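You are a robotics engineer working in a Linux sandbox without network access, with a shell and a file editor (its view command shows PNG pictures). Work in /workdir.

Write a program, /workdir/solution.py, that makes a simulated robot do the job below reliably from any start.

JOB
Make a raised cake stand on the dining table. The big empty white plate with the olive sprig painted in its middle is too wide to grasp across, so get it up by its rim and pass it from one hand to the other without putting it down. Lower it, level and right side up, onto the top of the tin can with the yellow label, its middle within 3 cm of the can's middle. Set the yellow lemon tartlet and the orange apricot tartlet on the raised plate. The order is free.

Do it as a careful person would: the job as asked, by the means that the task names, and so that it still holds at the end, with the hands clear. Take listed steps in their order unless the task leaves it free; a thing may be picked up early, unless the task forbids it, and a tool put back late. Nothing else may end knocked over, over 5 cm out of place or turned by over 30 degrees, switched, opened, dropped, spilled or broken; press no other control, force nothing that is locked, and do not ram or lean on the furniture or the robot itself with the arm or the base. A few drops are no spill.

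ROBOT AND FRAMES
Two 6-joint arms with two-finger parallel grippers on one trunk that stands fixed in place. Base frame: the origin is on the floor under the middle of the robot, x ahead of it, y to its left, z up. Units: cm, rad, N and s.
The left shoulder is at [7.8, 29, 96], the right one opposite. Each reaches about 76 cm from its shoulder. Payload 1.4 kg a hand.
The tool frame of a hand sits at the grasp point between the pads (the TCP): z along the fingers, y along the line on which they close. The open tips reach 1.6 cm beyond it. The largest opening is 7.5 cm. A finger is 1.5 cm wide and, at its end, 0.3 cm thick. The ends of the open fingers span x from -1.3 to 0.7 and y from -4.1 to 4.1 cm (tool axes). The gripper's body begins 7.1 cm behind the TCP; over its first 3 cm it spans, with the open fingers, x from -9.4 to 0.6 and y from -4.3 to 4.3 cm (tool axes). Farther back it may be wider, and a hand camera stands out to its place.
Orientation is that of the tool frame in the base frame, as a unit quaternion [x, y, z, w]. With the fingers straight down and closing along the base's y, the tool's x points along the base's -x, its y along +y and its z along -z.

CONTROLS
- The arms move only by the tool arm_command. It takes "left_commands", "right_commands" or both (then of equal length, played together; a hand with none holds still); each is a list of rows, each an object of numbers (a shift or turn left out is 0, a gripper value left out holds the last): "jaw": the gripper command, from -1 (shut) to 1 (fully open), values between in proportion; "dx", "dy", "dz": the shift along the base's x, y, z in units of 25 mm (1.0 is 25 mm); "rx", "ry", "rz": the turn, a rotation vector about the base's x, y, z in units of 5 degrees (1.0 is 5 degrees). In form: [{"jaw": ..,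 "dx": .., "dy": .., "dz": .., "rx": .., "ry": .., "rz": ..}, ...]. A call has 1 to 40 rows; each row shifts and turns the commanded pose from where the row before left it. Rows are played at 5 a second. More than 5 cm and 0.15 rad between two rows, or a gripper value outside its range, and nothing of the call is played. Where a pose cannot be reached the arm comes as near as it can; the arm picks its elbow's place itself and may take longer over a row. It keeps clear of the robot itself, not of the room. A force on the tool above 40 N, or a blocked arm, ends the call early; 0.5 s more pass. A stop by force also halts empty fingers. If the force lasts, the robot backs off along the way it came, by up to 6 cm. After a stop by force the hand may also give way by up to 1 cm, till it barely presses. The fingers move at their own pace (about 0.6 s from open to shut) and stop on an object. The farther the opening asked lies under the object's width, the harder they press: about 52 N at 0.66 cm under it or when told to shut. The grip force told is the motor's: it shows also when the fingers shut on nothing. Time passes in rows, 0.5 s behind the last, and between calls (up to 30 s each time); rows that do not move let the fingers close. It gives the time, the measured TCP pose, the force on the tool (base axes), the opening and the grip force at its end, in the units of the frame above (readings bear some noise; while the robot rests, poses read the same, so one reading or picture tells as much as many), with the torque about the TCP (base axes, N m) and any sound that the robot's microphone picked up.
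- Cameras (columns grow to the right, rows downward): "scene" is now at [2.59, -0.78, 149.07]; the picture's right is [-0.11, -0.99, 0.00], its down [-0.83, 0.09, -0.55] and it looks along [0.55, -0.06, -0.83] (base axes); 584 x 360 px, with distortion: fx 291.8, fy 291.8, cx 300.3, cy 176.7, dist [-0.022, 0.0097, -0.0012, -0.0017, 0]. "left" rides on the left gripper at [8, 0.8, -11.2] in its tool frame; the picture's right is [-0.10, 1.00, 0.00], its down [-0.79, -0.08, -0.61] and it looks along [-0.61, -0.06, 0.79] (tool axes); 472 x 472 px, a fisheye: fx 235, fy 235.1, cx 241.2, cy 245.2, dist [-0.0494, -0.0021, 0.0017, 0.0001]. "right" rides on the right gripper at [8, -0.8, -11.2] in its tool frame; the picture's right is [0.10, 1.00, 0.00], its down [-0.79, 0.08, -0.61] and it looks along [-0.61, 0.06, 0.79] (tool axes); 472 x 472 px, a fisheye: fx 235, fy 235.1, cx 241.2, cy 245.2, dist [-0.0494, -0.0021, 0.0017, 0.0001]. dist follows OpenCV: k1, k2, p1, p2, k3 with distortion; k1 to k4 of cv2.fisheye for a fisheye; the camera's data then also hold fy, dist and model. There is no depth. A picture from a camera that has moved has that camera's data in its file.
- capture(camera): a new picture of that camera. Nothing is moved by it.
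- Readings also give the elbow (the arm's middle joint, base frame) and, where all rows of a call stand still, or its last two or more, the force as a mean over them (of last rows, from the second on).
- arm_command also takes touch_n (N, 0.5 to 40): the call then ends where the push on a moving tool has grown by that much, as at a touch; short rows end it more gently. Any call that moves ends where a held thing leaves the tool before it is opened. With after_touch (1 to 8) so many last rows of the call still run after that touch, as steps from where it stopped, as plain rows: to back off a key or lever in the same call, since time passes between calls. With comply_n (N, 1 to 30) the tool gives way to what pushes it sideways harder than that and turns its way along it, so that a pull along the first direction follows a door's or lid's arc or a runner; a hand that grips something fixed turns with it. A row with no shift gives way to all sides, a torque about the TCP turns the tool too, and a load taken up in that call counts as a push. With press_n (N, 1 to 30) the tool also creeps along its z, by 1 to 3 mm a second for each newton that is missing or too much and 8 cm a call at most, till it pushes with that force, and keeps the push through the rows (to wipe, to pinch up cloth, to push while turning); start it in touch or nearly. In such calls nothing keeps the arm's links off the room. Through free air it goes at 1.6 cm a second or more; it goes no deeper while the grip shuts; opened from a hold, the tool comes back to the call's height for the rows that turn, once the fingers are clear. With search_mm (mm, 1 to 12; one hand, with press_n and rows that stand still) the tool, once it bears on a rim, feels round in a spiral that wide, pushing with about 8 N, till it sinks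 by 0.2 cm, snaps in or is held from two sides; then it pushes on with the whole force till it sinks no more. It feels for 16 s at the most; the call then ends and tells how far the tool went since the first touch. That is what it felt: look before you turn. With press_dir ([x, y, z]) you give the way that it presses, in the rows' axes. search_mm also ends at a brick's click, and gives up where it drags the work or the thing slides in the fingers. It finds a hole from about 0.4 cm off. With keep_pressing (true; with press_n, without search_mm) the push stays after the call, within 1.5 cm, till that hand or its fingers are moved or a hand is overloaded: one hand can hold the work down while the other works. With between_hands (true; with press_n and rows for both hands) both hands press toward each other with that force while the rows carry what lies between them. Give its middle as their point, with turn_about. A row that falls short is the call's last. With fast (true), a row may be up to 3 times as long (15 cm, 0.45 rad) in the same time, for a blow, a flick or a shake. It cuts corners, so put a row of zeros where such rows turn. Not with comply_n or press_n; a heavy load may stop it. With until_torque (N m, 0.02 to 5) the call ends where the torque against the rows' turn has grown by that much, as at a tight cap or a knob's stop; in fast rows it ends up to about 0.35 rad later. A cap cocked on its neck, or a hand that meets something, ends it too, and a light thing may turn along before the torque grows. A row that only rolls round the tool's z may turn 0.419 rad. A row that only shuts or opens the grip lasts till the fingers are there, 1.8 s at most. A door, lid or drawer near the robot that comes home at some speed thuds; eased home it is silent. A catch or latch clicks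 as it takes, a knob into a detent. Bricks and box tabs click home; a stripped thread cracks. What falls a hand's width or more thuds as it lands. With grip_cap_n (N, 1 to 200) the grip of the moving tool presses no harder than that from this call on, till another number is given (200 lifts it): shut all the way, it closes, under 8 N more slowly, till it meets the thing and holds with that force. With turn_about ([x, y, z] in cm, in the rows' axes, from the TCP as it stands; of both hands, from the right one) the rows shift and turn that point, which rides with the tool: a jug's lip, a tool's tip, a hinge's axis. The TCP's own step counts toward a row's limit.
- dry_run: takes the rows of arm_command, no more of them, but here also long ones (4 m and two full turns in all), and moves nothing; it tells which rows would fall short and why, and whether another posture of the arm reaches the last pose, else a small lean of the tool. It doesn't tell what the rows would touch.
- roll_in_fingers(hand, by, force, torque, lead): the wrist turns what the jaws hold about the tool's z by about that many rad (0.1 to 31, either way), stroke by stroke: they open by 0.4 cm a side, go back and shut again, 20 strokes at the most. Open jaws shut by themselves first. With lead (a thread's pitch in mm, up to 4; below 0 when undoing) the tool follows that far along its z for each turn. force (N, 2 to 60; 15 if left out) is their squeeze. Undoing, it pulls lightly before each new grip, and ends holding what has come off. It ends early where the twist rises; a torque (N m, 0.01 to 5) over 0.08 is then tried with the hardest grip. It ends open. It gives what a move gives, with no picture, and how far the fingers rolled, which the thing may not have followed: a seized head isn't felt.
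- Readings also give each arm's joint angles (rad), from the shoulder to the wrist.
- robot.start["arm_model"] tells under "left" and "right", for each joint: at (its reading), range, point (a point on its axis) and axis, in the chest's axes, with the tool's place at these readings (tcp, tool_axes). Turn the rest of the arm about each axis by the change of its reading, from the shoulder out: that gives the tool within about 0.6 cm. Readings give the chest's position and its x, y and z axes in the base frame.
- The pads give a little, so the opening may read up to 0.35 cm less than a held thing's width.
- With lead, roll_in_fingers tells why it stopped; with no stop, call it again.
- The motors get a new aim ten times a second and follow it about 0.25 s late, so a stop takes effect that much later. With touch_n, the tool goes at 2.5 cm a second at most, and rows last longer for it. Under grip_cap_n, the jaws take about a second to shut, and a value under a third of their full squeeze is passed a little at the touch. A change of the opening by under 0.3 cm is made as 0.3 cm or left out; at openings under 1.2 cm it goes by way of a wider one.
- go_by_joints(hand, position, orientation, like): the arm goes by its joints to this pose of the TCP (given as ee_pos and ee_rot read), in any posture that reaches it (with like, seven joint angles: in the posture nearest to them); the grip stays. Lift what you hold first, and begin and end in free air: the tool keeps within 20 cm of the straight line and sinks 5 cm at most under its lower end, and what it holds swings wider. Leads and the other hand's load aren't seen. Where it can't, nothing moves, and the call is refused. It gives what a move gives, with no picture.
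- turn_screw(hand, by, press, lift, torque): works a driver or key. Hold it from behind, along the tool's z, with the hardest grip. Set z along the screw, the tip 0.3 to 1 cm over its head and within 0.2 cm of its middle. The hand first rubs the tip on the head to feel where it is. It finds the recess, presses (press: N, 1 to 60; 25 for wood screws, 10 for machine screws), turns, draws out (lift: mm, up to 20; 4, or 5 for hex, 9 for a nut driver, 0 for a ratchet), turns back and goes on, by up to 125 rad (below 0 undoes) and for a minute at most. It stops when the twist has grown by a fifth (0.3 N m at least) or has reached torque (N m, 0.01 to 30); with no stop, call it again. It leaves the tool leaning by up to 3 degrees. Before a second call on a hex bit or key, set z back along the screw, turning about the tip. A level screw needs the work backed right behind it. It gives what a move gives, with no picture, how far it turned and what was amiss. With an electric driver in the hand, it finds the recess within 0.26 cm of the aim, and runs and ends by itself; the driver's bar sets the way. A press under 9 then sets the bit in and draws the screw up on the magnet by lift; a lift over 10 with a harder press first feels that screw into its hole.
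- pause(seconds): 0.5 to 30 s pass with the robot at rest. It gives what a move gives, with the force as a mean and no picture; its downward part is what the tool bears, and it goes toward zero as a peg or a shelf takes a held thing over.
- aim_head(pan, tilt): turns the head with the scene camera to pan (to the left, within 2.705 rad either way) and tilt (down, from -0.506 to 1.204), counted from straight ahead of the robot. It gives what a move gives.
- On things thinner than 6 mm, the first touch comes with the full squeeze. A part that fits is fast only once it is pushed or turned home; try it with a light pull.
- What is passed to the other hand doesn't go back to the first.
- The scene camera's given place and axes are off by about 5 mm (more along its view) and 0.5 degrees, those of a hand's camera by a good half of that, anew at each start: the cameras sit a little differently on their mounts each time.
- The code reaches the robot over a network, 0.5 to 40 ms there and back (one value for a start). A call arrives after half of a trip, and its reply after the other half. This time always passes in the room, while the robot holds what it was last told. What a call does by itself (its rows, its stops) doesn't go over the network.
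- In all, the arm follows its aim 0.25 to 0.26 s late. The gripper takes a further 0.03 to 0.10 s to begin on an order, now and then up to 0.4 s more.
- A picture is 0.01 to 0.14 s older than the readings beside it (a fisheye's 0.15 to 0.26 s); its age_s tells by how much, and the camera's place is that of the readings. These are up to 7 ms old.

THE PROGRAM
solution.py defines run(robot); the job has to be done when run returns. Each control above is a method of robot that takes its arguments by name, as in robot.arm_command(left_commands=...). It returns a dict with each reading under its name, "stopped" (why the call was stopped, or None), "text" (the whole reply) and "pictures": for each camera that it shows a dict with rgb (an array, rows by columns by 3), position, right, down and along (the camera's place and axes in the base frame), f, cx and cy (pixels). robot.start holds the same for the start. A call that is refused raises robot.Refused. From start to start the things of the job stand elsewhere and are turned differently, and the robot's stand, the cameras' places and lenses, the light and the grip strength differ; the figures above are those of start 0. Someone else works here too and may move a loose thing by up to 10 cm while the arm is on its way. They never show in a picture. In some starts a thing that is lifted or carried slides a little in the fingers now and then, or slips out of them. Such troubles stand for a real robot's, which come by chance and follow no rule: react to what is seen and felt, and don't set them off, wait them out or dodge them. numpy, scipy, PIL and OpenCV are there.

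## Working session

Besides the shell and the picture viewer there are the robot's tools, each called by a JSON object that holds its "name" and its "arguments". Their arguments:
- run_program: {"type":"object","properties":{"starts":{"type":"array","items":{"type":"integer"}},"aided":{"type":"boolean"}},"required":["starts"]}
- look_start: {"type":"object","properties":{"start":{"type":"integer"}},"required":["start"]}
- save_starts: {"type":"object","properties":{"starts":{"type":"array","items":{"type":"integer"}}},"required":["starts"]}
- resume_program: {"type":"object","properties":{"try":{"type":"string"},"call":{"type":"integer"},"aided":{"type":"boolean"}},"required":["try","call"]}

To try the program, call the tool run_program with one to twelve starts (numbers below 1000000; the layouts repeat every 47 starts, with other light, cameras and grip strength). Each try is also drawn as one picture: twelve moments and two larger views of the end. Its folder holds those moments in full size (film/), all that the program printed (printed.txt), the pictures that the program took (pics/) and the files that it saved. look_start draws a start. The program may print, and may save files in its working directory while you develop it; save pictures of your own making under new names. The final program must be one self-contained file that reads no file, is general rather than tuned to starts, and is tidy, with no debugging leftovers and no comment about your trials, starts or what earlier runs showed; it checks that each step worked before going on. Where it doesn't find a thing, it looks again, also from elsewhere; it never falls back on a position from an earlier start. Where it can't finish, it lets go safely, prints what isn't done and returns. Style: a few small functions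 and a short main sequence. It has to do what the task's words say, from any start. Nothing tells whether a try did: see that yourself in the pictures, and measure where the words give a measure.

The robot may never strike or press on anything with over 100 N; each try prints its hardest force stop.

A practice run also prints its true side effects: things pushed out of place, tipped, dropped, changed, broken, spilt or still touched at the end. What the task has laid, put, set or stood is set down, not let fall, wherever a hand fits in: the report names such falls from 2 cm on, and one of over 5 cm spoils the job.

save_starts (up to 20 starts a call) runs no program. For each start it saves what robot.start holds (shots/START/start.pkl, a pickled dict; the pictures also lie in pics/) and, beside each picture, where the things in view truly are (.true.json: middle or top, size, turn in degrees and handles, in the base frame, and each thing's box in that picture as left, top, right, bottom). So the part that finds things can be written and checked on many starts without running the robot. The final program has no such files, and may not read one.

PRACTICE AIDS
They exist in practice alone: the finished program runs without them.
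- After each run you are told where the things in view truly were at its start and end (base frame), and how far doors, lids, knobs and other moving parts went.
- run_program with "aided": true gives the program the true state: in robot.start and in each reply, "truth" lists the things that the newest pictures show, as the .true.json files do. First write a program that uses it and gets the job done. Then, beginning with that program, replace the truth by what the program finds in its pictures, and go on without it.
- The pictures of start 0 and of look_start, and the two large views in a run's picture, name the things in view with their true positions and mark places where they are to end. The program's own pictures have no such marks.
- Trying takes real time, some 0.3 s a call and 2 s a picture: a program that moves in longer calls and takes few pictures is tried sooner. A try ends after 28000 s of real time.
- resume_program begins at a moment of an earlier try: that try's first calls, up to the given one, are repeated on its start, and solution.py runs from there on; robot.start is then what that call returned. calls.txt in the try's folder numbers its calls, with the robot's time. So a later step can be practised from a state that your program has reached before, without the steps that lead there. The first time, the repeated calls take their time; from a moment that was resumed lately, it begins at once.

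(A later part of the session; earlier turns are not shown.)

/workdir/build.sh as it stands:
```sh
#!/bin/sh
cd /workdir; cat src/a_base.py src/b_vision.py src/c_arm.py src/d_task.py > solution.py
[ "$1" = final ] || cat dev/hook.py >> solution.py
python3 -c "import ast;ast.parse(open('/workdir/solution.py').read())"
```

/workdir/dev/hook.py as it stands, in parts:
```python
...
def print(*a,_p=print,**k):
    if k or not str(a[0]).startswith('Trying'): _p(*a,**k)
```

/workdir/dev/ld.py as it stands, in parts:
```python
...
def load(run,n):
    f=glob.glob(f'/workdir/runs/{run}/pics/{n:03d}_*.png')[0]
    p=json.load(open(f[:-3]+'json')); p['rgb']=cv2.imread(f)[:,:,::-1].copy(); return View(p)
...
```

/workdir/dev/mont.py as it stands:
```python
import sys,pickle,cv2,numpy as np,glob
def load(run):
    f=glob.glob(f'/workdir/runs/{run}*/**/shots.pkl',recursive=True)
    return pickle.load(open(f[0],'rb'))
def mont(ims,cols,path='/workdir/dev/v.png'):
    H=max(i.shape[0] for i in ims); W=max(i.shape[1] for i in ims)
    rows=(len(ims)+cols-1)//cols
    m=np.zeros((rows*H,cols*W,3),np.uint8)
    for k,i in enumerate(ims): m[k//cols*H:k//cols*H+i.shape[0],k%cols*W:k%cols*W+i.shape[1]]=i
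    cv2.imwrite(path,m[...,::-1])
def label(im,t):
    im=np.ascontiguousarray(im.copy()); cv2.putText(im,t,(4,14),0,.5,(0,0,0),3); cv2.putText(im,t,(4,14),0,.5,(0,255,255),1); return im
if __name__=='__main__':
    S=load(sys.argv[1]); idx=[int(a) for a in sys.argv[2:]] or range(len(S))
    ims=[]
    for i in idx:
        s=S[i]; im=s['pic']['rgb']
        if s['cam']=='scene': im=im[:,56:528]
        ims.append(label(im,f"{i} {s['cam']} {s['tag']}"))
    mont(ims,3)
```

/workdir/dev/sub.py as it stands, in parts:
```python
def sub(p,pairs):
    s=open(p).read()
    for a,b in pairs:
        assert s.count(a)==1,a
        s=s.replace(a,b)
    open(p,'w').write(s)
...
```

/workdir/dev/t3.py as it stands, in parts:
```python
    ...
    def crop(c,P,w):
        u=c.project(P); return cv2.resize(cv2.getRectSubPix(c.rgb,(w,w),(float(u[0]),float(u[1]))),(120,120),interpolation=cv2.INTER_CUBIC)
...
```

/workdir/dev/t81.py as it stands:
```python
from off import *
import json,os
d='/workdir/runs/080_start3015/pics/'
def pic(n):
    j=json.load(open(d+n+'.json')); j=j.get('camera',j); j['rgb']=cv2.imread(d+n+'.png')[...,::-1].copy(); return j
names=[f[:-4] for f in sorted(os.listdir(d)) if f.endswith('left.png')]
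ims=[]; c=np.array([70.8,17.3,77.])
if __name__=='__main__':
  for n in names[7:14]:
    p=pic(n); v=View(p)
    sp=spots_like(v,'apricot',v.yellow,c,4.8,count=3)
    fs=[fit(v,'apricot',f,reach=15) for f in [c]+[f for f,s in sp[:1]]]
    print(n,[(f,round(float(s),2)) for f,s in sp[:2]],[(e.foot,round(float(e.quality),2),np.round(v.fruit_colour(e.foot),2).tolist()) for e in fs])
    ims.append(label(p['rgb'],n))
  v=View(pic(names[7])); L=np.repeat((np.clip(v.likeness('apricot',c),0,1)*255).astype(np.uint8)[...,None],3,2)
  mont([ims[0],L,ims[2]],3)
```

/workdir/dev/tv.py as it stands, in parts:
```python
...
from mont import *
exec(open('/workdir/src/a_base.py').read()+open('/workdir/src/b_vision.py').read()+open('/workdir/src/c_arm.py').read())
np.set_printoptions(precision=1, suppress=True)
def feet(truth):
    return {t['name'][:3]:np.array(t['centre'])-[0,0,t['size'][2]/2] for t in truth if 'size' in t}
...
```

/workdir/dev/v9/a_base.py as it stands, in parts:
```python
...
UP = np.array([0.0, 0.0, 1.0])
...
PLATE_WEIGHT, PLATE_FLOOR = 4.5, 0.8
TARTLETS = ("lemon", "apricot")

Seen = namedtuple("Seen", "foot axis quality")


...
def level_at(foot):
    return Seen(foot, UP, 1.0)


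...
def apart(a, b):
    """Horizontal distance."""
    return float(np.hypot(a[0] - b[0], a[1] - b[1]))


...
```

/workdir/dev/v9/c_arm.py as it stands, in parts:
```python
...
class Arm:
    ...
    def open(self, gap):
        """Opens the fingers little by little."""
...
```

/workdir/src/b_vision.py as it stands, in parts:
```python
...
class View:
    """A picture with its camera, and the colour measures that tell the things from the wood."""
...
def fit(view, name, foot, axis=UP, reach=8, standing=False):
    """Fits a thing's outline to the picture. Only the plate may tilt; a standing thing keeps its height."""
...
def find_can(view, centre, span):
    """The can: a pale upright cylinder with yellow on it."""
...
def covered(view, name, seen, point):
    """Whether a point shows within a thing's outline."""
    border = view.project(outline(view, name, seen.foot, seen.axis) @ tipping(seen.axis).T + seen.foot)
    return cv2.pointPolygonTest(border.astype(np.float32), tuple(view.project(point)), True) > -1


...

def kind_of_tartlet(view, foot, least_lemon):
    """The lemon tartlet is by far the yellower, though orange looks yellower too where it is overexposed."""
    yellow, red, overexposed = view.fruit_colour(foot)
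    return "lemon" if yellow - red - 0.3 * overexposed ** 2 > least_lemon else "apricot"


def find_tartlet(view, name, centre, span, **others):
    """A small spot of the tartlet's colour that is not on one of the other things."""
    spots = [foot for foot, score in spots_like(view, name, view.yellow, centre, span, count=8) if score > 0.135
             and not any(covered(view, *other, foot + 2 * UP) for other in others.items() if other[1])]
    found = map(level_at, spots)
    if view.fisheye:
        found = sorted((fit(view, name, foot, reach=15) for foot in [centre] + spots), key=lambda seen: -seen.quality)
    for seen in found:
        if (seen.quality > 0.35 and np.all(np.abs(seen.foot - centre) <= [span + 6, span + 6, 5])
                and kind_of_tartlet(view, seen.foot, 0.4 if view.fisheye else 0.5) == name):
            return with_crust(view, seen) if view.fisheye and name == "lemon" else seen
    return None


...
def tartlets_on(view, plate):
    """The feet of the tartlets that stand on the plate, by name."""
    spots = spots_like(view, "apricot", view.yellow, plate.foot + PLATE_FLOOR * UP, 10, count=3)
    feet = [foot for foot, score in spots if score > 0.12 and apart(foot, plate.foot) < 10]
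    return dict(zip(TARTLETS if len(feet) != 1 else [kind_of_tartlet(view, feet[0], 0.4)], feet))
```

View /workdir/dev/v.png

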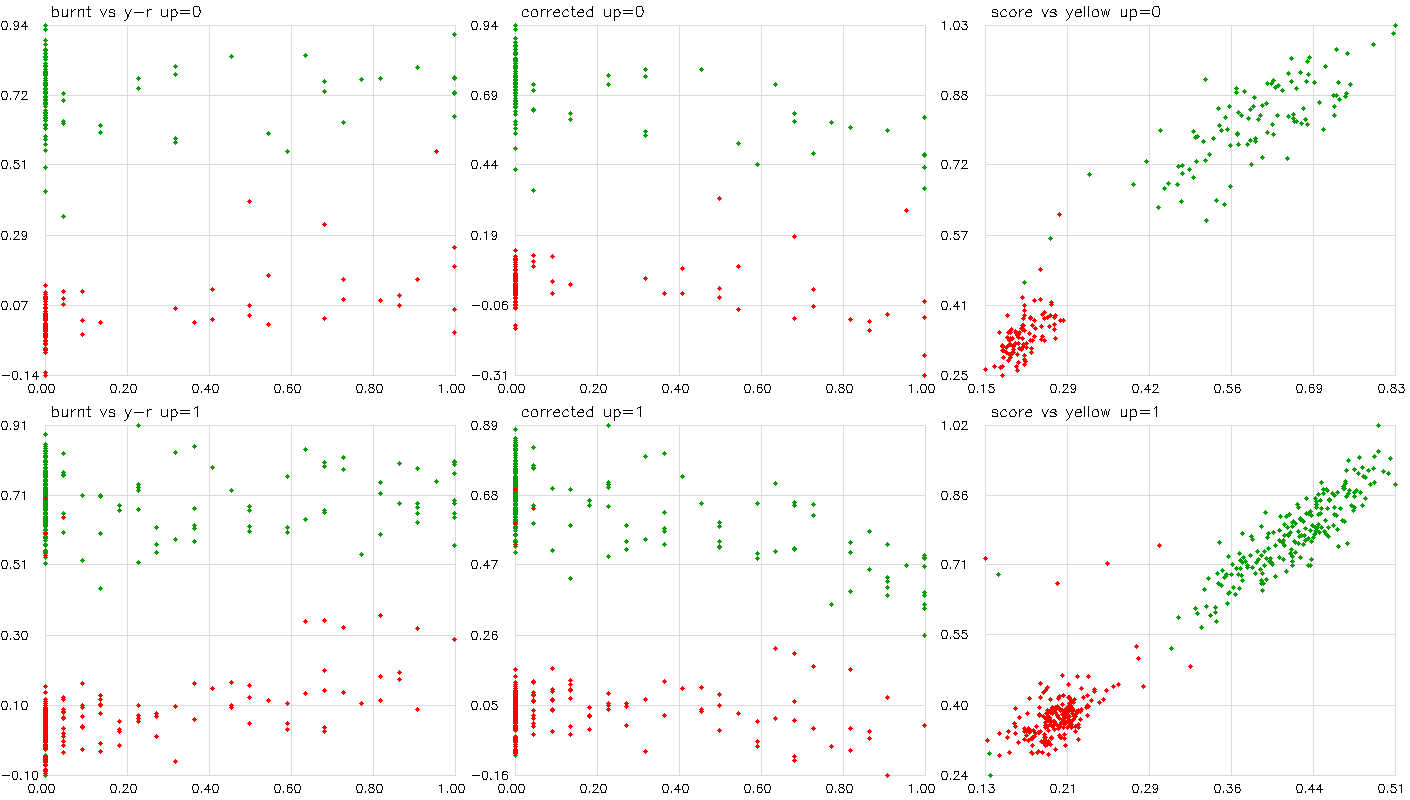

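```bash
cd /workdir && PYTHONPATH=dev python3 - <<'E'
from sub import sub
sub('src/b_vision.py',[
('def kind_of_tartlet(view, foot, least_lemon):','def kind_of_tartlet(view, foot, sight):'),
('''    return "lemon" if yellow - red - 0.3 * overexposed ** 2 > least_lemon else "apricot"''',
 '''    return "lemon" if yellow - red > np.interp(overexposed, (0, 1), LEAST_LEMON[sight]) else "apricot"'''),
('kind_of_tartlet(view, seen.foot, 0.4 if view.fisheye else 0.5)','kind_of_tartlet(view, seen.foot, "close up" if view.fisheye else "on the table")'),
('''    return dict(zip(TARTLETS if len(feet) != 1 else [kind_of_tartlet(view, feet[0], 0.4)], feet))''',
 '''    return dict(zip(TARTLETS if len(feet) != 1 else [kind_of_tartlet(view, feet[0], "on the plate")], feet))'''),
])
sub('src/a_base.py',[('''TARTLETS = ("lemon", "apricot")
''','''TARTLETS = ("lemon", "apricot")
# By how much the lemon tartlet is at least more yellow than red: well exposed, and overexposed.
LEAST_LEMON = {"close up": (0.42, 0.72), "on the table": (0.36, 0.6), "on the plate": (0.3, 0.4)}
''')])
E
cd dev; cat > t89.py <<'E'
from off import *
from t81 import pic,names
for f,sight in (('/tmp/col.pkl',lambda r:'close up'),('/tmp/scol.pkl',lambda r:'on the plate' if r['up'] else 'on the table')):
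    R=pickle.load(open(f,'rb')); M=[]
    for r in R:
        b=r.get('burnt',r['col'][-1]); m=(r['col'][0]-r['col'][1]-np.interp(b,(0,1),LEAST_LEMON[sight(r)]))*(1 if r['k']=='lemon' else -1)
        M.append((round(float(m),2),r['k'],r['run'],r['i'],sight(r)))
    print(len(M)); [print(' ',m) for m in sorted(M)[:14]]
for n in names[7:14]:
    s=find_tartlet(View(pic(n)),'apricot',np.array([70.8,17.3,77.]),4.8); print(n,s and (s.foot,round(s.quality,2)))
# whole head-camera finder on the parked-arm pictures
seen=set(); bad=0
for f in sorted(glob.glob('/workdir/runs/*/shots.pkl'),reverse=True):
    run=f.split('/')[-2]; st=run.split('start')[1]
    if int(run[:3])<30 or st in seen: continue
    S=pickle.load(open(f,'rb'))
    for i,s in enumerate(S):
        if s['cam']=='scene' and s.get('truth') and 'tartlets_on_table' in s['tag']:
            seen.add(st); v=View(s['pic'])
            T={t['name'][:3]:np.array(t['centre'])-[0,0,t['size'][2]/2] for t in s['truth'] if t['name'][:3] in('din','can','lem','apr') and 'size' in t}
            p=fit(v,'plate',T['din'],reach=12); c=find_can(v,np.array([60,0,76.5]),38) or level_at(T['can'])
            for n in TARTLETS:
                if n[:3] in T and T[n[:3]][2]<80:
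                    e=find_tartlet(v,n,np.array([58,8,76.5]),36,can=c,plate=p)
                    if not e or apart(e.foot,T[n[:3]])>2.6: bad+=1; print(run,i,n,e and e.foot,T[n[:3]],'hidden by plate',covered(v,'plate',p,T[n[:3]]+2*UP),'can',covered(v,'can',c,T[n[:3]]+2*UP))
print(len(seen),bad)
E
time python3 t89.py
```

```text
723
  (-0.62, 'apricot', '056_start2008', 15, 'close up')
  (-0.62, 'apricot', '056_start2008', 23, 'close up')
  (-0.57, 'apricot', '046_start60', 15, 'close up')
  (-0.56, 'apricot', '053_start1021', 15, 'close up')
  (-0.31, 'apricot', '078_start2072', 17, 'close up')
  (0.14, 'apricot', '080_3015', '139_left', 'close up')
  (0.16, 'apricot', '080_3015', '122_left', 'close up')
  (0.18, 'apricot', '080_3015', '046_left', 'close up')
  (0.18, 'lemon', '080_3015', '042_left', 'close up')
  (0.19, 'apricot', '070_start2060', 28, 'close up')
  (0.19, 'apricot', '080_3015', '042_left', 'close up')
  (0.2, 'apricot', '044_start108', 36, 'close up')
  (0.2, 'apricot', '044_start108', 37, 'close up')
  (0.2, 'apricot', '057_start2017', 32, 'close up')
631
  (-0.4, 'apricot', '064_start2042', 45, 'on the plate')
  (-0.4, 'lemon', '078_start2072', 24, 'on the plate')
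  (-0.34, 'apricot', '059_start2031', 38, 'on the plate')
  (-0.34, 'lemon', '059_start2025', 23, 'on the plate')
  (-0.3, 'apricot', '072_start2059', 43, 'on the plate')
  (-0.23, 'apricot', '078_start2078', 39, 'on the plate')
  (-0.02, 'lemon', '056_start2003', 10, 'on the table')
  (0.02, 'apricot', '065_start2047', 48, 'on the plate')
  (0.02, 'apricot', '065_start2047', 66, 'on the plate')
  (0.02, 'apricot', '070_start2054', 56, 'on the plate')
  (0.04, 'apricot', '065_start2047', 10, 'on the table')
  (0.05, 'apricot', '070_start2054', 41, 'on the plate')
  (0.05, 'lemon', '078_start2075', 12, 'on the table')
  (0.06, 'lemon', '030_start76', 10, 'on the table')
108_left (array([71.1, 16.9, 76.8]), np.float64(0.68))
122_left (array([71.4, 16.8, 76.5]), np.float64(0.5))
139_left (array([73.2, 16.9, 74.8]), np.float64(0.48))
142_left (array([77.9, 19. , 74.5]), np.float64(0.62))
144_left None
159_left (array([71.1, 16.9, 76.8]), np.float64(0.75))
172_left (array([71.1, 16.9, 76.9]), np.float64(0.78))
078_start2099 12 apricot None [58.8  4.3 76.5] hidden by plate True can False
078_start2099 27 apricot None [58.8  4.3 76.5] hidden by plate True can False
070_start2054 10 apricot [79.6 12.8 76.5] [75.4 11.8 76.5] hidden by plate False can False
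070_start2054 26 apricot [79.6 12.8 76.5] [75.4 11.8 76.5] hidden by plate False can False
065_start2052 10 apricot None [58.8  4.3 76.5] hidden by plate True can False
065_start2052 26 apricot None [58.8  4.3 76.5] hidden by plate True can False
065_start2051 25 apricot None [62.2  1.7 76.5] hidden by plate True can False
064_start2040 27 lemon None [54.3 13.4 76.5] hidden by plate True can False
064_start2038 10 apricot [65.2 25.6 76.5] [62.4 24.4 76.5] hidden by plate False can False
059_start2032 25 apricot None [64.1  5.4 76.5] hidden by plate True can False
056_start2008 20 apricot [58.8 18.4 76.5] [55.9 18.  76.5] hidden by plate False can False
056_start2005 10 apricot None [58.8  4.3 76.5] hidden by plate True can False
056_start2005 28 apricot None [58.8  4.3 76.5] hidden by plate True can False
056_start2004 27 apricot None [62.2  1.7 76.5] hidden by plate True can False
053_start78 10 apricot None [58.8  4.3 76.5] hidden by plate True can False
053_start78 25 apricot None [58.8  4.3 76.5] hidden by plate True can False
053_start1005 26 lemon [22.   7.2 76.5] [40.4 13.9  0. ] hidden by plate False can False
053_start1005 30 lemon [22.   7.2 76.5] [40.4 13.9  0. ] hidden by plate False can False
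053_start1005 35 lemon [22.   7.2 76.5] [40.4 13.9  0. ] hidden by plate False can False
053_start1005 37 lemon [22.   7.2 76.5] [40.4 13.9  0. ] hidden by plate False can False
053_start1005 42 lemon [22.   7.2 76.5] [40.4 13.9  0. ] hidden by plate False can False
053_start1005 44 lemon [22.   7.2 76.5] [40.4 13.9  0. ] hidden by plate False can False
053_start1005 49 lemon [22.   7.2 76.5] [40.4 13.9  0. ] hidden by plate False can False
053_start1005 51 lemon [22.   7.2 76.5] [40.4 13.9  0. ] hidden by plate False can False
053_start1005 57 lemon [22.   7.2 76.5] [40.4 13.9  0. ] hidden by plate False can False
053_start1005 64 lemon [22.   7.2 76.5] [40.4 13.9  0. ] hidden by plate False can False
053_start1005 70 lemon [22.   7.2 76.5] [40.4 13.9  0. ] hidden by plate False can False
053_start1005 74 lemon [22.   7.2 76.5] [40.4 13.9  0. ] hidden by plate False can False
030_start58 21 apricot None [64.1  5.4 76.5] hidden by plate True can False
105 29
real	1m24.135s
user	1m22.371s
sys	0m2.147s
```

```bash
cd /workdir && ./build.sh final && awk 'length>120' solution.py; mkdir -p dev/v10 && cp src/*.py dev/v10/ && cp solution.py dev/v10/solution_final.py; wc -l solution.py
```

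```text
1018 solution.py
```

{"name": "run_program", "arguments": {"starts": [3015,3024,3025,3026,3027,3028,3029,3030,3031,3032,3033,3034]}}

```text
start 3015: the program ran to its end; ended at 245 s after 159 calls; force stops 0; side effects: none; picture: runs/083_start3015/film.png
truly, at the start (base frame, cm): dinner plate middle [54.1, -23.9, 77.4], turned 87.0 degrees; can of fruit middle [74.9, -4.2, 82.2], turned -173.0 degrees; lemon tartlet middle [54.9, 26.6, 78.1], turned 5.0 degrees; apricot tartlet middle [70.8, 17.3, 78.8], turned -46.0 degrees
truly, at the end (base frame, cm): dinner plate middle [74.7, -4.2, 88.9], turned 111.0 degrees; can of fruit middle [74.9, -4.2, 82.2], turned -173.0 degrees; lemon tartlet middle [74.5, 0.7, 90.5], turned -8.0 degrees; apricot tartlet middle [71.1, -5.8, 91.2], turned -55.0 degrees
Trying again: the lemon tartlet is not where it was
Done.

start 3024: the program ran to its end; ended at 222 s after 146 calls; force stops 0; side effects: none; picture: runs/083_start3024/film.png
truly, at the start (base frame, cm): dinner plate middle [59.9, -28.6, 77.4], turned 1.0 degrees; can of fruit middle [68.8, -1.7, 82.2], turned 117.0 degrees; lemon tartlet middle [55.2, 23.8, 78.1], turned -155.0 degrees; apricot tartlet middle [71.0, 12.2, 78.8], turned 38.0 degrees
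truly, at the end (base frame, cm): dinner plate middle [68.6, -1.4, 88.9], turned 27.0 degrees; can of fruit middle [68.8, -1.7, 82.2], turned 117.0 degrees; lemon tartlet middle [68.8, 3.1, 90.5], turned -172.0 degrees; apricot tartlet middle [64.4, -2.7, 91.2], turned 30.0 degrees
Done.

start 3025: the program ran to its end; ended at 249 s after 168 calls; force stops 0; side effects: none; picture: runs/083_start3025/film.png
truly, at the start (base frame, cm): dinner plate middle [52.8, -37.1, 77.4], turned -102.0 degrees; can of fruit middle [77.0, -10.3, 82.2], turned 65.0 degrees; lemon tartlet middle [50.0, 24.0, 78.1], turned 70.0 degrees; apricot tartlet middle [62.4, 24.4, 78.8], turned -85.0 degrees
truly, at the end (base frame, cm): dinner plate middle [76.0, -10.2, 88.9], turned -50.0 degrees; can of fruit middle [77.0, -10.3, 82.2], turned 65.0 degrees; lemon tartlet middle [74.8, -6.4, 90.5], turned 69.0 degrees; apricot tartlet middle [74.1, -14.4, 91.2], turned -88.0 degrees
Trying again: the lemon tartlet is not where it was
Done.

start 3026: the program ran to its end; ended at 218 s after 144 calls; force stops 0; side effects: none; picture: runs/083_start3026/film.png
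truly, at the start (base frame, cm): dinner plate middle [60.5, -32.7, 77.4], turned 30.0 degrees; can of fruit middle [66.2, 2.0, 82.2], turned -41.0 degrees; lemon tartlet middle [52.2, 5.3, 78.1], turned -54.0 degrees; apricot tartlet middle [72.1, 21.1, 78.8], turned -107.0 degrees
truly, at the end (base frame, cm): dinner plate middle [66.5, 2.1, 88.9], turned 62.0 degrees; can of fruit middle [66.2, 2.0, 82.2], turned -41.0 degrees; lemon tartlet middle [66.3, 6.2, 90.5], turned -48.0 degrees; apricot tartlet middle [62.4, 0.0, 91.2], turned -123.0 degrees
Done.

start 3027: the program ran to its end; ended at 229 s after 146 calls; force stops 0; side effects: none; picture: runs/083_start3027/film.png
truly, at the start (base frame, cm): dinner plate middle [32.1, -1.4, 77.4], turned 59.0 degrees; can of fruit middle [63.0, 1.6, 82.2], turned 33.0 degrees; lemon tartlet middle [54.3, 13.4, 78.1], turned -143.0 degrees; apricot tartlet middle [73.1, 9.1, 78.8], turned -130.0 degrees
truly, at the end (base frame, cm): dinner plate middle [62.8, 1.6, 88.9], turned 54.0 degrees; can of fruit middle [63.0, 1.6, 82.2], turned 33.0 degrees; lemon tartlet middle [62.1, 5.9, 90.5], turned -143.0 degrees; apricot tartlet middle [58.0, -0.4, 91.2], turned -122.0 degrees
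Done.

start 3028: the program ran to its end; ended at 219 s after 150 calls; force stops 0; side effects: none; picture: runs/083_start3028/film.png
truly, at the start (base frame, cm): dinner plate middle [54.5, -25.8, 77.4], turned 119.0 degrees; can of fruit middle [54.5, 0.8, 82.2], turned -144.0 degrees; lemon tartlet middle [60.3, 22.1, 78.1], turned 114.0 degrees; apricot tartlet middle [73.9, 15.8, 78.8], turned 140.0 degrees
truly, at the end (base frame, cm): dinner plate middle [54.4, 0.5, 88.9], turned 144.0 degrees; can of fruit middle [54.5, 0.8, 82.2], turned -144.0 degrees; lemon tartlet middle [54.2, 4.6, 90.5], turned 104.0 degrees; apricot tartlet middle [50.6, -1.9, 91.2], turned 134.0 degrees
Done.

start 3029: the program ran to its end; ended at 224 s after 148 calls; force stops 0; side effects: none; picture: runs/083_start3029/film.png
truly, at the start (base frame, cm): dinner plate middle [57.9, -34.8, 77.4], turned -82.0 degrees; can of fruit middle [71.9, -8.5, 82.2], turned 135.0 degrees; lemon tartlet middle [47.6, 7.1, 78.1], turned -122.0 degrees; apricot tartlet middle [68.1, 11.0, 78.8], turned 139.0 degrees
truly, at the end (base frame, cm): dinner plate middle [71.8, -8.4, 88.9], turned -32.0 degrees; can of fruit middle [71.9, -8.5, 82.2], turned 135.0 degrees; lemon tartlet middle [71.3, -3.9, 90.5], turned -113.0 degrees; apricot tartlet middle [67.9, -10.7, 91.2], turned 137.0 degrees
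Done.

start 3030: the program ran to its end; ended at 216 s after 141 calls; force stops 0; side effects: none; picture: runs/083_start3030/film.png
truly, at the start (base frame, cm): dinner plate middle [49.7, -36.0, 77.4], turned -136.0 degrees; can of fruit middle [67.6, -1.4, 82.2], turned 166.0 degrees; lemon tartlet middle [62.0, 15.7, 78.1], turned 117.0 degrees; apricot tartlet middle [49.7, 30.3, 78.8], turned -70.0 degrees
truly, at the end (base frame, cm): dinner plate middle [67.2, -1.0, 88.9], turned -98.0 degrees; can of fruit middle [67.6, -1.4, 82.2], turned 166.0 degrees; lemon tartlet middle [66.9, 3.6, 90.5], turned 114.0 degrees; apricot tartlet middle [63.6, -3.0, 91.2], turned -91.0 degrees
Done.

start 3031: the program ran to its end; ended at 210 s after 138 calls; force stops 0; side effects: none; picture: runs/083_start3031/film.png
truly, at the start (base frame, cm): dinner plate middle [52.6, -32.8, 77.4], turned 68.0 degrees; can of fruit middle [59.3, 1.1, 82.2], turned 62.0 degrees; lemon tartlet middle [47.6, 6.2, 78.1], turned -50.0 degrees; apricot tartlet middle [68.5, 26.9, 78.8], turned 98.0 degrees
truly, at the end (base frame, cm): dinner plate middle [59.4, 1.1, 88.9], turned 107.0 degrees; can of fruit middle [59.3, 1.1, 82.2], turned 62.0 degrees; lemon tartlet middle [59.3, 5.5, 90.5], turned -43.0 degrees; apricot tartlet middle [55.3, -0.6, 91.2], turned 79.0 degrees
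Done.

start 3032: the program ran to its end; ended at 216 s after 146 calls; force stops 0; side effects: none; picture: runs/083_start3032/film.png
truly, at the start (base frame, cm): dinner plate middle [55.1, -26.2, 77.4], turned -38.0 degrees; can of fruit middle [80.2, 6.8, 82.2], turned 160.0 degrees; lemon tartlet middle [57.9, 22.4, 78.1], turned 60.0 degrees; apricot tartlet middle [63.9, 31.1, 78.8], turned -136.0 degrees
truly, at the end (base frame, cm): dinner plate middle [79.5, 7.0, 88.9], turned 14.0 degrees; can of fruit middle [80.2, 6.8, 82.2], turned 160.0 degrees; lemon tartlet middle [78.4, 10.6, 90.5], turned 69.0 degrees; apricot tartlet middle [78.2, 2.1, 91.2], turned -137.0 degrees
Done.

start 3033: the program ran to its end; ended at 211 s after 137 calls; force stops 0; side effects: none; picture: runs/083_start3033/film.png
truly, at the start (base frame, cm): dinner plate middle [54.4, -32.2, 77.4], turned -154.0 degrees; can of fruit middle [57.5, -4.1, 82.2], turned -54.0 degrees; lemon tartlet middle [51.7, 10.5, 78.1], turned 136.0 degrees; apricot tartlet middle [68.9, 14.8, 78.8], turned 82.0 degrees
truly, at the end (base frame, cm): dinner plate middle [57.2, -4.0, 88.9], turned -131.0 degrees; can of fruit middle [57.5, -4.1, 82.2], turned -54.0 degrees; lemon tartlet middle [57.3, 0.5, 90.5], turned 129.0 degrees; apricot tartlet middle [53.5, -7.1, 91.2], turned 65.0 degrees
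Done.

start 3034: the program ran to its end; ended at 223 s after 151 calls; force stops 0; side effects: none; picture: runs/083_start3034/film.png
truly, at the start (base frame, cm): dinner plate middle [55.2, -25.2, 77.4], turned 60.0 degrees; can of fruit middle [73.0, -15.5, 82.2], turned 34.0 degrees; lemon tartlet middle [50.3, 3.3, 78.1], turned 99.0 degrees; apricot tartlet middle [63.4, 18.1, 78.8], turned 24.0 degrees
truly, at the end (base frame, cm): dinner plate middle [72.6, -15.4, 88.9], turned 104.0 degrees; can of fruit middle [73.0, -15.5, 82.2], turned 34.0 degrees; lemon tartlet middle [71.4, -10.9, 90.5], turned 120.0 degrees; apricot tartlet middle [70.5, -19.0, 91.2], turned 25.0 degrees
Done.
```

{"name": "run_program", "arguments": {"starts": [3035,3036,3037,3038,3039,3040,3041,3042,3043,3044,3045,3046]}}

```text
start 3035: the program ran to its end; ended at 326 s after 206 calls; force stops 0; side effects: none; picture: runs/084_start3035/film.png
truly, at the start (base frame, cm): dinner plate middle [56.8, -39.4, 77.4], turned 2.0 degrees; can of fruit middle [59.6, 6.2, 82.2], turned 78.0 degrees; lemon tartlet middle [59.6, 23.0, 78.1], turned 159.0 degrees; apricot tartlet middle [80.4, 11.7, 78.8], turned 74.0 degrees
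truly, at the end (base frame, cm): dinner plate middle [59.6, 6.2, 88.9], turned 57.0 degrees; can of fruit middle [59.6, 6.2, 82.2], turned 78.0 degrees; lemon tartlet middle [56.9, 11.4, 90.5], turned 164.0 degrees; apricot tartlet middle [80.4, 11.7, 78.8], turned 74.0 degrees
Trying again: the apricot tartlet is out of reach
Trying again: the apricot tartlet is out of reach
Trying again: the apricot tartlet is not to be seen
Trying again: the apricot tartlet is out of reach
Trying again: the apricot tartlet is out of reach
Not done: the apricot tartlet is not on the raised plate

start 3036: the program ran to its end; ended at 235 s after 151 calls; force stops 0; side effects: none; picture: runs/084_start3036/film.png
truly, at the start (base frame, cm): dinner plate middle [54.6, -41.1, 77.4], turned -52.0 degrees; can of fruit middle [75.4, -14.9, 82.2], turned -79.0 degrees; lemon tartlet middle [49.1, 3.4, 78.1], turned -107.0 degrees; apricot tartlet middle [75.8, 11.1, 78.8], turned 51.0 degrees
truly, at the end (base frame, cm): dinner plate middle [75.2, -14.3, 88.9], turned 18.0 degrees; can of fruit middle [75.4, -14.9, 82.2], turned -79.0 degrees; lemon tartlet middle [72.9, -10.6, 90.5], turned -68.0 degrees; apricot tartlet middle [74.7, -18.9, 91.2], turned 72.0 degrees
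Trying again: the plate does not get to its place
Done.

start 3037: the program ran to its end; ended at 242 s after 174 calls; force stops 0; side effects: none; picture: runs/084_start3037/film.png
truly, at the start (base frame, cm): dinner plate middle [59.7, -23.2, 77.4], turned -47.0 degrees; can of fruit middle [56.0, 2.3, 82.2], turned 91.0 degrees; lemon tartlet middle [65.7, 6.7, 78.1], turned 128.0 degrees; apricot tartlet middle [58.9, 28.2, 78.8], turned -91.0 degrees
truly, at the end (base frame, cm): dinner plate middle [53.4, 2.1, 88.9], turned -27.0 degrees; can of fruit middle [54.2, 2.3, 82.2], turned 99.0 degrees; lemon tartlet middle [54.4, 6.0, 90.5], turned 110.0 degrees; apricot tartlet middle [50.5, -1.0, 91.2], turned -119.0 degrees
Done.

start 3038: the program ran to its end; ended at 282 s after 184 calls; force stops 0; side effects: none; picture: runs/084_start3038/film.png
truly, at the start (base frame, cm): dinner plate middle [59.2, -38.0, 77.4], turned -106.0 degrees; can of fruit middle [72.5, -15.5, 82.2], turned 70.0 degrees; lemon tartlet middle [49.4, 8.1, 78.1], turned -124.0 degrees; apricot tartlet middle [62.2, 1.7, 78.8], turned 55.0 degrees
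truly, at the end (base frame, cm): dinner plate middle [72.5, -15.4, 88.9], turned -66.0 degrees; can of fruit middle [72.5, -15.5, 82.2], turned 70.0 degrees; lemon tartlet middle [71.9, -11.5, 90.5], turned -109.0 degrees; apricot tartlet middle [70.5, -19.6, 91.2], turned 68.0 degrees
Trying again: the right arm stopped in row 14 (right hand): the held thing left the tool; the commanded pose is now the measured one
Done.

start 3039: the program ran to its end; ended at 224 s after 142 calls; force stops 0; side effects: none; picture: runs/084_start3039/film.png
truly, at the start (base frame, cm): dinner plate middle [33.9, 0.8, 77.4], turned -148.0 degrees; can of fruit middle [55.9, -15.4, 82.2], turned -95.0 degrees; lemon tartlet middle [60.0, 25.8, 78.1], turned 156.0 degrees; apricot tartlet middle [58.8, 4.3, 78.8], turned 147.0 degrees
truly, at the end (base frame, cm): dinner plate middle [55.5, -15.4, 88.9], turned 157.0 degrees; can of fruit middle [55.9, -15.4, 82.2], turned -95.0 degrees; lemon tartlet middle [57.9, -12.0, 90.5], turned 100.0 degrees; apricot tartlet middle [51.5, -15.2, 91.2], turned 115.0 degrees
Done.

start 3040: the program ran to its end; ended at 240 s after 161 calls; force stops 0; side effects: none; picture: runs/084_start3040/film.png
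truly, at the start (base frame, cm): dinner plate middle [49.2, -30.6, 77.4], turned -58.0 degrees; can of fruit middle [71.5, 6.3, 82.2], turned 103.0 degrees; lemon tartlet middle [60.0, 13.1, 78.1], turned 137.0 degrees; apricot tartlet middle [54.8, 29.7, 78.8], turned 83.0 degrees
truly, at the end (base frame, cm): dinner plate middle [70.8, 6.1, 88.9], turned -12.0 degrees; can of fruit middle [71.5, 6.3, 82.2], turned 103.0 degrees; lemon tartlet middle [70.0, 10.3, 90.5], turned 146.0 degrees; apricot tartlet middle [67.6, 3.6, 91.2], turned 75.0 degrees
Trying again: the apricot tartlet is not where it was
Done.

start 3041: the program ran to its end; ended at 223 s after 148 calls; force stops 0; side effects: none; picture: runs/084_start3041/film.png
truly, at the start (base frame, cm): dinner plate middle [56.1, -37.6, 77.4], turned 107.0 degrees; can of fruit middle [72.6, 0.9, 82.2], turned -176.0 degrees; lemon tartlet middle [53.1, 10.0, 78.1], turned -40.0 degrees; apricot tartlet middle [75.4, 11.8, 78.8], turned 47.0 degrees
truly, at the end (base frame, cm): dinner plate middle [72.3, 1.0, 88.9], turned 165.0 degrees; can of fruit middle [72.6, 0.9, 82.2], turned -176.0 degrees; lemon tartlet middle [71.2, 5.9, 90.5], turned -26.0 degrees; apricot tartlet middle [69.5, -0.9, 91.2], turned 57.0 degrees
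Done.

start 3042: the program ran to its end; ended at 218 s after 151 calls; force stops 0; side effects: none; picture: runs/084_start3042/film.png
truly, at the start (base frame, cm): dinner plate middle [53.8, -29.2, 77.4], turned 13.0 degrees; can of fruit middle [72.0, 2.5, 82.2], turned 67.0 degrees; lemon tartlet middle [47.9, 19.3, 78.1], turned -125.0 degrees; apricot tartlet middle [55.9, 18.0, 78.8], turned 179.0 degrees
truly, at the end (base frame, cm): dinner plate middle [71.9, 2.3, 88.9], turned 44.0 degrees; can of fruit middle [72.0, 2.5, 82.2], turned 67.0 degrees; lemon tartlet middle [71.8, 6.6, 90.5], turned -133.0 degrees; apricot tartlet middle [67.9, 0.9, 91.2], turned 171.0 degrees
Done.

start 3043: the program ran to its end; ended at 223 s after 154 calls; force stops 0; side effects: none; picture: runs/084_start3043/film.png
truly, at the start (base frame, cm): dinner plate middle [49.0, -33.8, 77.4], turned 72.0 degrees; can of fruit middle [50.6, -2.2, 82.2], turned -130.0 degrees; lemon tartlet middle [58.9, 12.1, 78.1], turned 154.0 degrees; apricot tartlet middle [69.8, 23.2, 78.8], turned -75.0 degrees
truly, at the end (base frame, cm): dinner plate middle [50.7, -2.1, 88.9], turned 101.0 degrees; can of fruit middle [50.6, -2.2, 82.2], turned -130.0 degrees; lemon tartlet middle [51.2, 3.1, 90.5], turned 140.0 degrees; apricot tartlet middle [46.4, -3.1, 91.2], turned -100.0 degrees
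Done.

start 3044: the program ran to its end; ended at 242 s after 165 calls; force stops 0; side effects: none; picture: runs/084_start3044/film.png
truly, at the start (base frame, cm): dinner plate middle [52.4, -37.3, 77.4], turned -98.0 degrees; can of fruit middle [72.3, -9.1, 82.2], turned 107.0 degrees; lemon tartlet middle [47.4, -0.1, 78.1], turned -146.0 degrees; apricot tartlet middle [62.9, 26.5, 78.8], turned -27.0 degrees
truly, at the end (base frame, cm): dinner plate middle [71.6, -9.2, 88.9], turned -52.0 degrees; can of fruit middle [72.3, -9.1, 82.2], turned 107.0 degrees; lemon tartlet middle [71.3, -5.3, 90.5], turned -129.0 degrees; apricot tartlet middle [69.0, -12.7, 91.2], turned -39.0 degrees
Trying again: the apricot tartlet is not where it was
Done.

start 3045: the program ran to its end; ended at 211 s after 143 calls; force stops 0; side effects: none; picture: runs/084_start3045/film.png
truly, at the start (base frame, cm): dinner plate middle [53.7, -31.2, 77.4], turned 177.0 degrees; can of fruit middle [60.6, 0.0, 82.2], turned -91.0 degrees; lemon tartlet middle [51.4, 17.1, 78.1], turned -11.0 degrees; apricot tartlet middle [73.4, 19.1, 78.8], turned 165.0 degrees
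truly, at the end (base frame, cm): dinner plate middle [60.5, 0.2, 88.9], turned -156.0 degrees; can of fruit middle [60.6, 0.0, 82.2], turned -91.0 degrees; lemon tartlet middle [61.1, 4.3, 90.5], turned -22.0 degrees; apricot tartlet middle [56.0, -1.4, 91.2], turned 140.0 degrees
Done.

start 3046: the program ran to its end; ended at 222 s after 148 calls; force stops 0; side effects: none; picture: runs/084_start3046/film.png
truly, at the start (base frame, cm): dinner plate middle [49.5, -38.0, 77.4], turned -26.0 degrees; can of fruit middle [66.9, -7.5, 82.2], turned -82.0 degrees; lemon tartlet middle [48.8, 22.1, 78.1], turned 63.0 degrees; apricot tartlet middle [67.4, 18.8, 78.8], turned -20.0 degrees
truly, at the end (base frame, cm): dinner plate middle [66.6, -7.3, 88.9], turned 12.0 degrees; can of fruit middle [66.9, -7.5, 82.2], turned -82.0 degrees; lemon tartlet middle [66.5, -2.5, 90.5], turned 50.0 degrees; apricot tartlet middle [63.5, -10.3, 91.2], turned -37.0 degrees
Done.
```

View /workdir/runs/084_start3038/film.png

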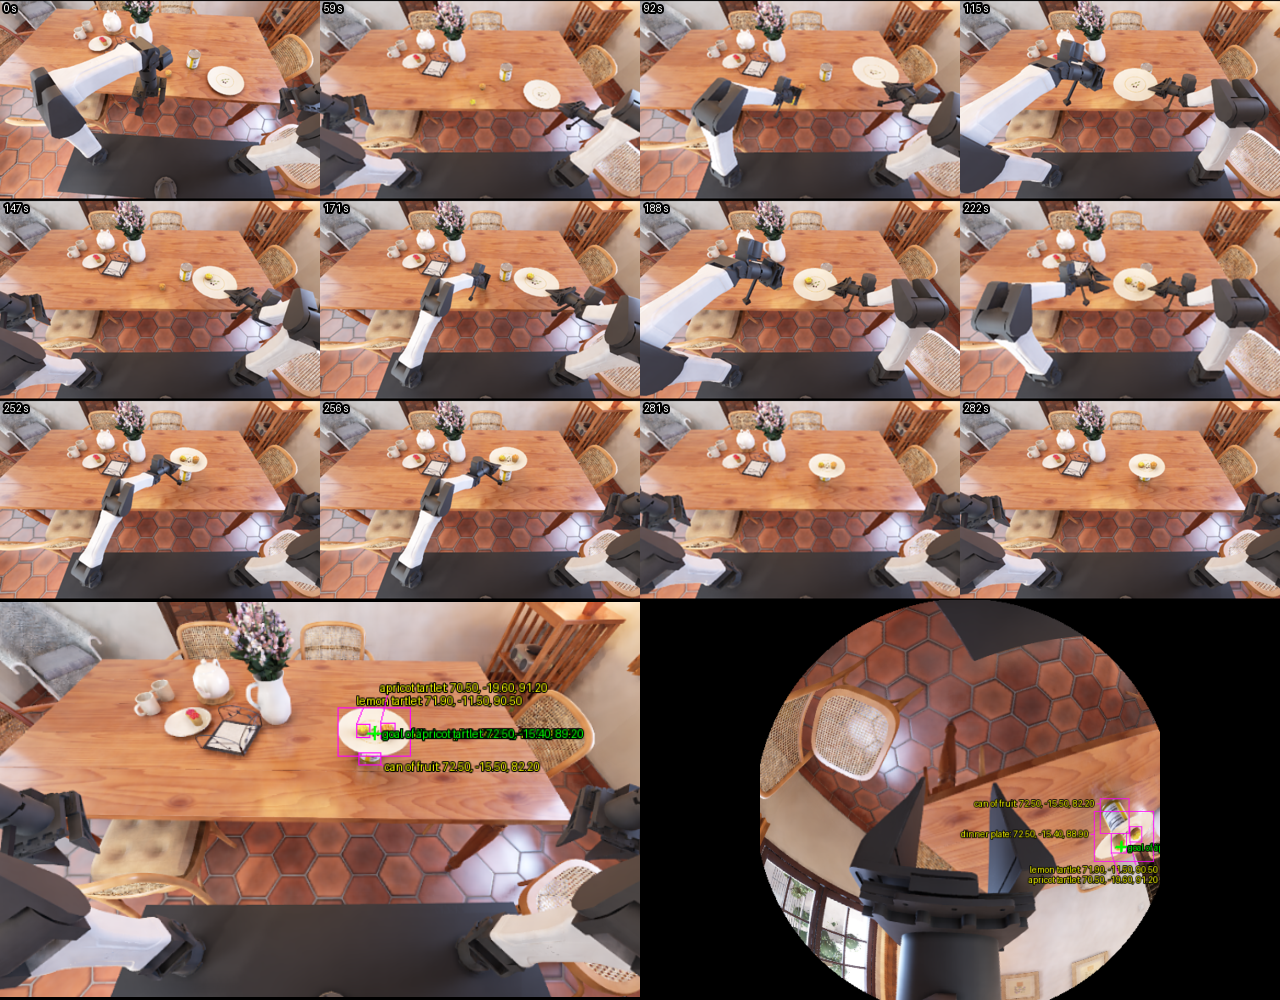

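```bash
cd /workdir/runs; sed -n 18,50p 084_start3038/calls.txt | tr '\n' ';'; echo; ls 084_start3038/pics | grep png | head -40 | tr '\n' ' '; echo; ls 084_start3037/pics | grep png | tr '\n' ' '
```

```text
18 29.0 s arm_command;19 29.0 s capture;20 30.9 s arm_command;21 34.3 s arm_command;22 34.3 s capture;23 38.0 s arm_command;24 39.5 s pause;25 41.9 s arm_command;26 44.6 s arm_command;27 46.4 s arm_command;28 51.7 s arm_command;29 51.7 s capture;30 56.5 s arm_command;31 56.5 s capture;32 58.9 s arm_command;33 60.0 s arm_command;34 60.0 s capture;35 61.5 s arm_command;36 61.6 s capture;37 64.3 s arm_command;38 65.6 s arm_command;39 65.6 s capture;40 67.7 s arm_command;41 67.7 s capture;42 69.6 s arm_command;43 72.9 s arm_command;44 73.0 s capture;45 76.4 s arm_command;46 76.4 s capture;47 77.7 s arm_command;48 77.7 s capture;49 77.8 s capture;50 77.9 s capture;
000_left.png 000_right.png 000_scene.png 001_left.png 002_right.png 008_scene.png 011_right.png 014_right.png 017_right.png 020_right.png 023_right.png 027_scene.png 037_scene.png 039_right.png 043_right.png 045_right.png 049_right.png 051_right.png 055_scene.png 057_scene.png 059_scene.png 060_scene.png 061_scene.png 062_scene.png 063_scene.png 065_scene.png 069_left.png 073_left.png 077_scene.png 081_scene.png 083_scene.png 085_scene.png 087_scene.png 089_scene.png 090_scene.png 093_left.png 104_scene.png 105_scene.png 106_scene.png 107_scene.png 
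000_left.png 000_right.png 000_scene.png 001_left.png 002_right.png 009_scene.png 012_right.png 015_right.png 017_right.png 021_right.png 023_right.png 027_scene.png 029_scene.png 031_scene.png 032_scene.png 033_scene.png 034_scene.png 036_scene.png 038_scene.png 039_scene.png 041_left.png 042_scene.png 043_scene.png 045_scene.png 049_left.png 052_left.png 058_scene.png 062_scene.png 064_scene.png 066_scene.png 068_scene.png 069_scene.png 072_left.png 083_scene.png 084_scene.png 085_scene.png 086_scene.png 087_scene.png 089_scene.png 094_left.png 097_left.png 103_scene.png 105_scene.png 107_scene.png 111_scene.png 113_scene.png 115_scene.png 116_scene.png 119_left.png 129_scene.png 130_scene.png 132_left.png 136_left.png 138_left.png 144_scene.png 146_scene.png 152_scene.png 154_scene.png 156_scene.png 157_scene.png 159_scene.png 161_scene.png 162_left.png 163_scene.png 165_scene.png 167_scene.png 168_scene.png 170_scene.png 172_scene.png 174_scene.png 175_scene.png 176_scene.png 178_scene.png 180_scene.png 181_scene.png 183_scene.png 184_left.png 186_left.png 193_scene.png 194_scene.png 
```

```bash
cd /workdir/dev && python3 - <<'E'
from mont import *
def g(run,n,crop=None):
    im=cv2.imread(f'/workdir/runs/084_start{run}/pics/{n}.png')[...,::-1]
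    if crop: im=cv2.resize(im[crop[1]:crop[1]+200,crop[0]:crop[0]+236],(472,400))
    else: im=im[:400]
    return label(im,f'{run} {n}')
mont([g(3038,'008_scene',(300,70)),g(3038,'027_scene',(300,70)),g(3038,'037_scene',(300,70)),
g(3037,'039_scene',(160,70)),g(3037,'052_left'),g(3037,'058_scene',(160,70)),
g(3037,'089_scene',(160,70)),g(3037,'174_scene',(160,70)),g(3035,'008_scene',(160,20))],3)
E
```

```text
[ WARN:0@0.098] global loadsave.cpp:275 findDecoder imread_('/workdir/runs/084_start3035/pics/008_scene.png'): can't open/read file: check file path/integrity
Traceback (most recent call last):
  File "<stdin>", line 9, in <module>
  File "<stdin>", line 3, in g
TypeError: 'NoneType' object is not subscriptable
```

View /workdir/dev/v.png

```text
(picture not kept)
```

```bash
cd /workdir/dev && python3 - <<'E'
from mont import *
def g(run,n,crop=None):
    im=cv2.imread(sorted(glob.glob(f'/workdir/runs/084_start{run}/pics/{n}.png'))[-1])[...,::-1]
    if crop: im=cv2.resize(im[crop[1]:crop[1]+200,crop[0]:crop[0]+236],(472,400))
    else: im=im[:400]
    return label(im,f'{run} {n}')
mont([g(3038,'008_scene',(300,70)),g(3038,'027_scene',(300,70)),g(3038,'037_scene',(300,70)),
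g(3037,'039_scene',(160,70)),g(3037,'052_left'),g(3037,'058_scene',(160,70)),
g(3037,'089_scene',(160,70)),g(3037,'174_scene',(160,70)),g(3035,'00?_scene',(160,20))],3)
E
```

```text
(no output)
```

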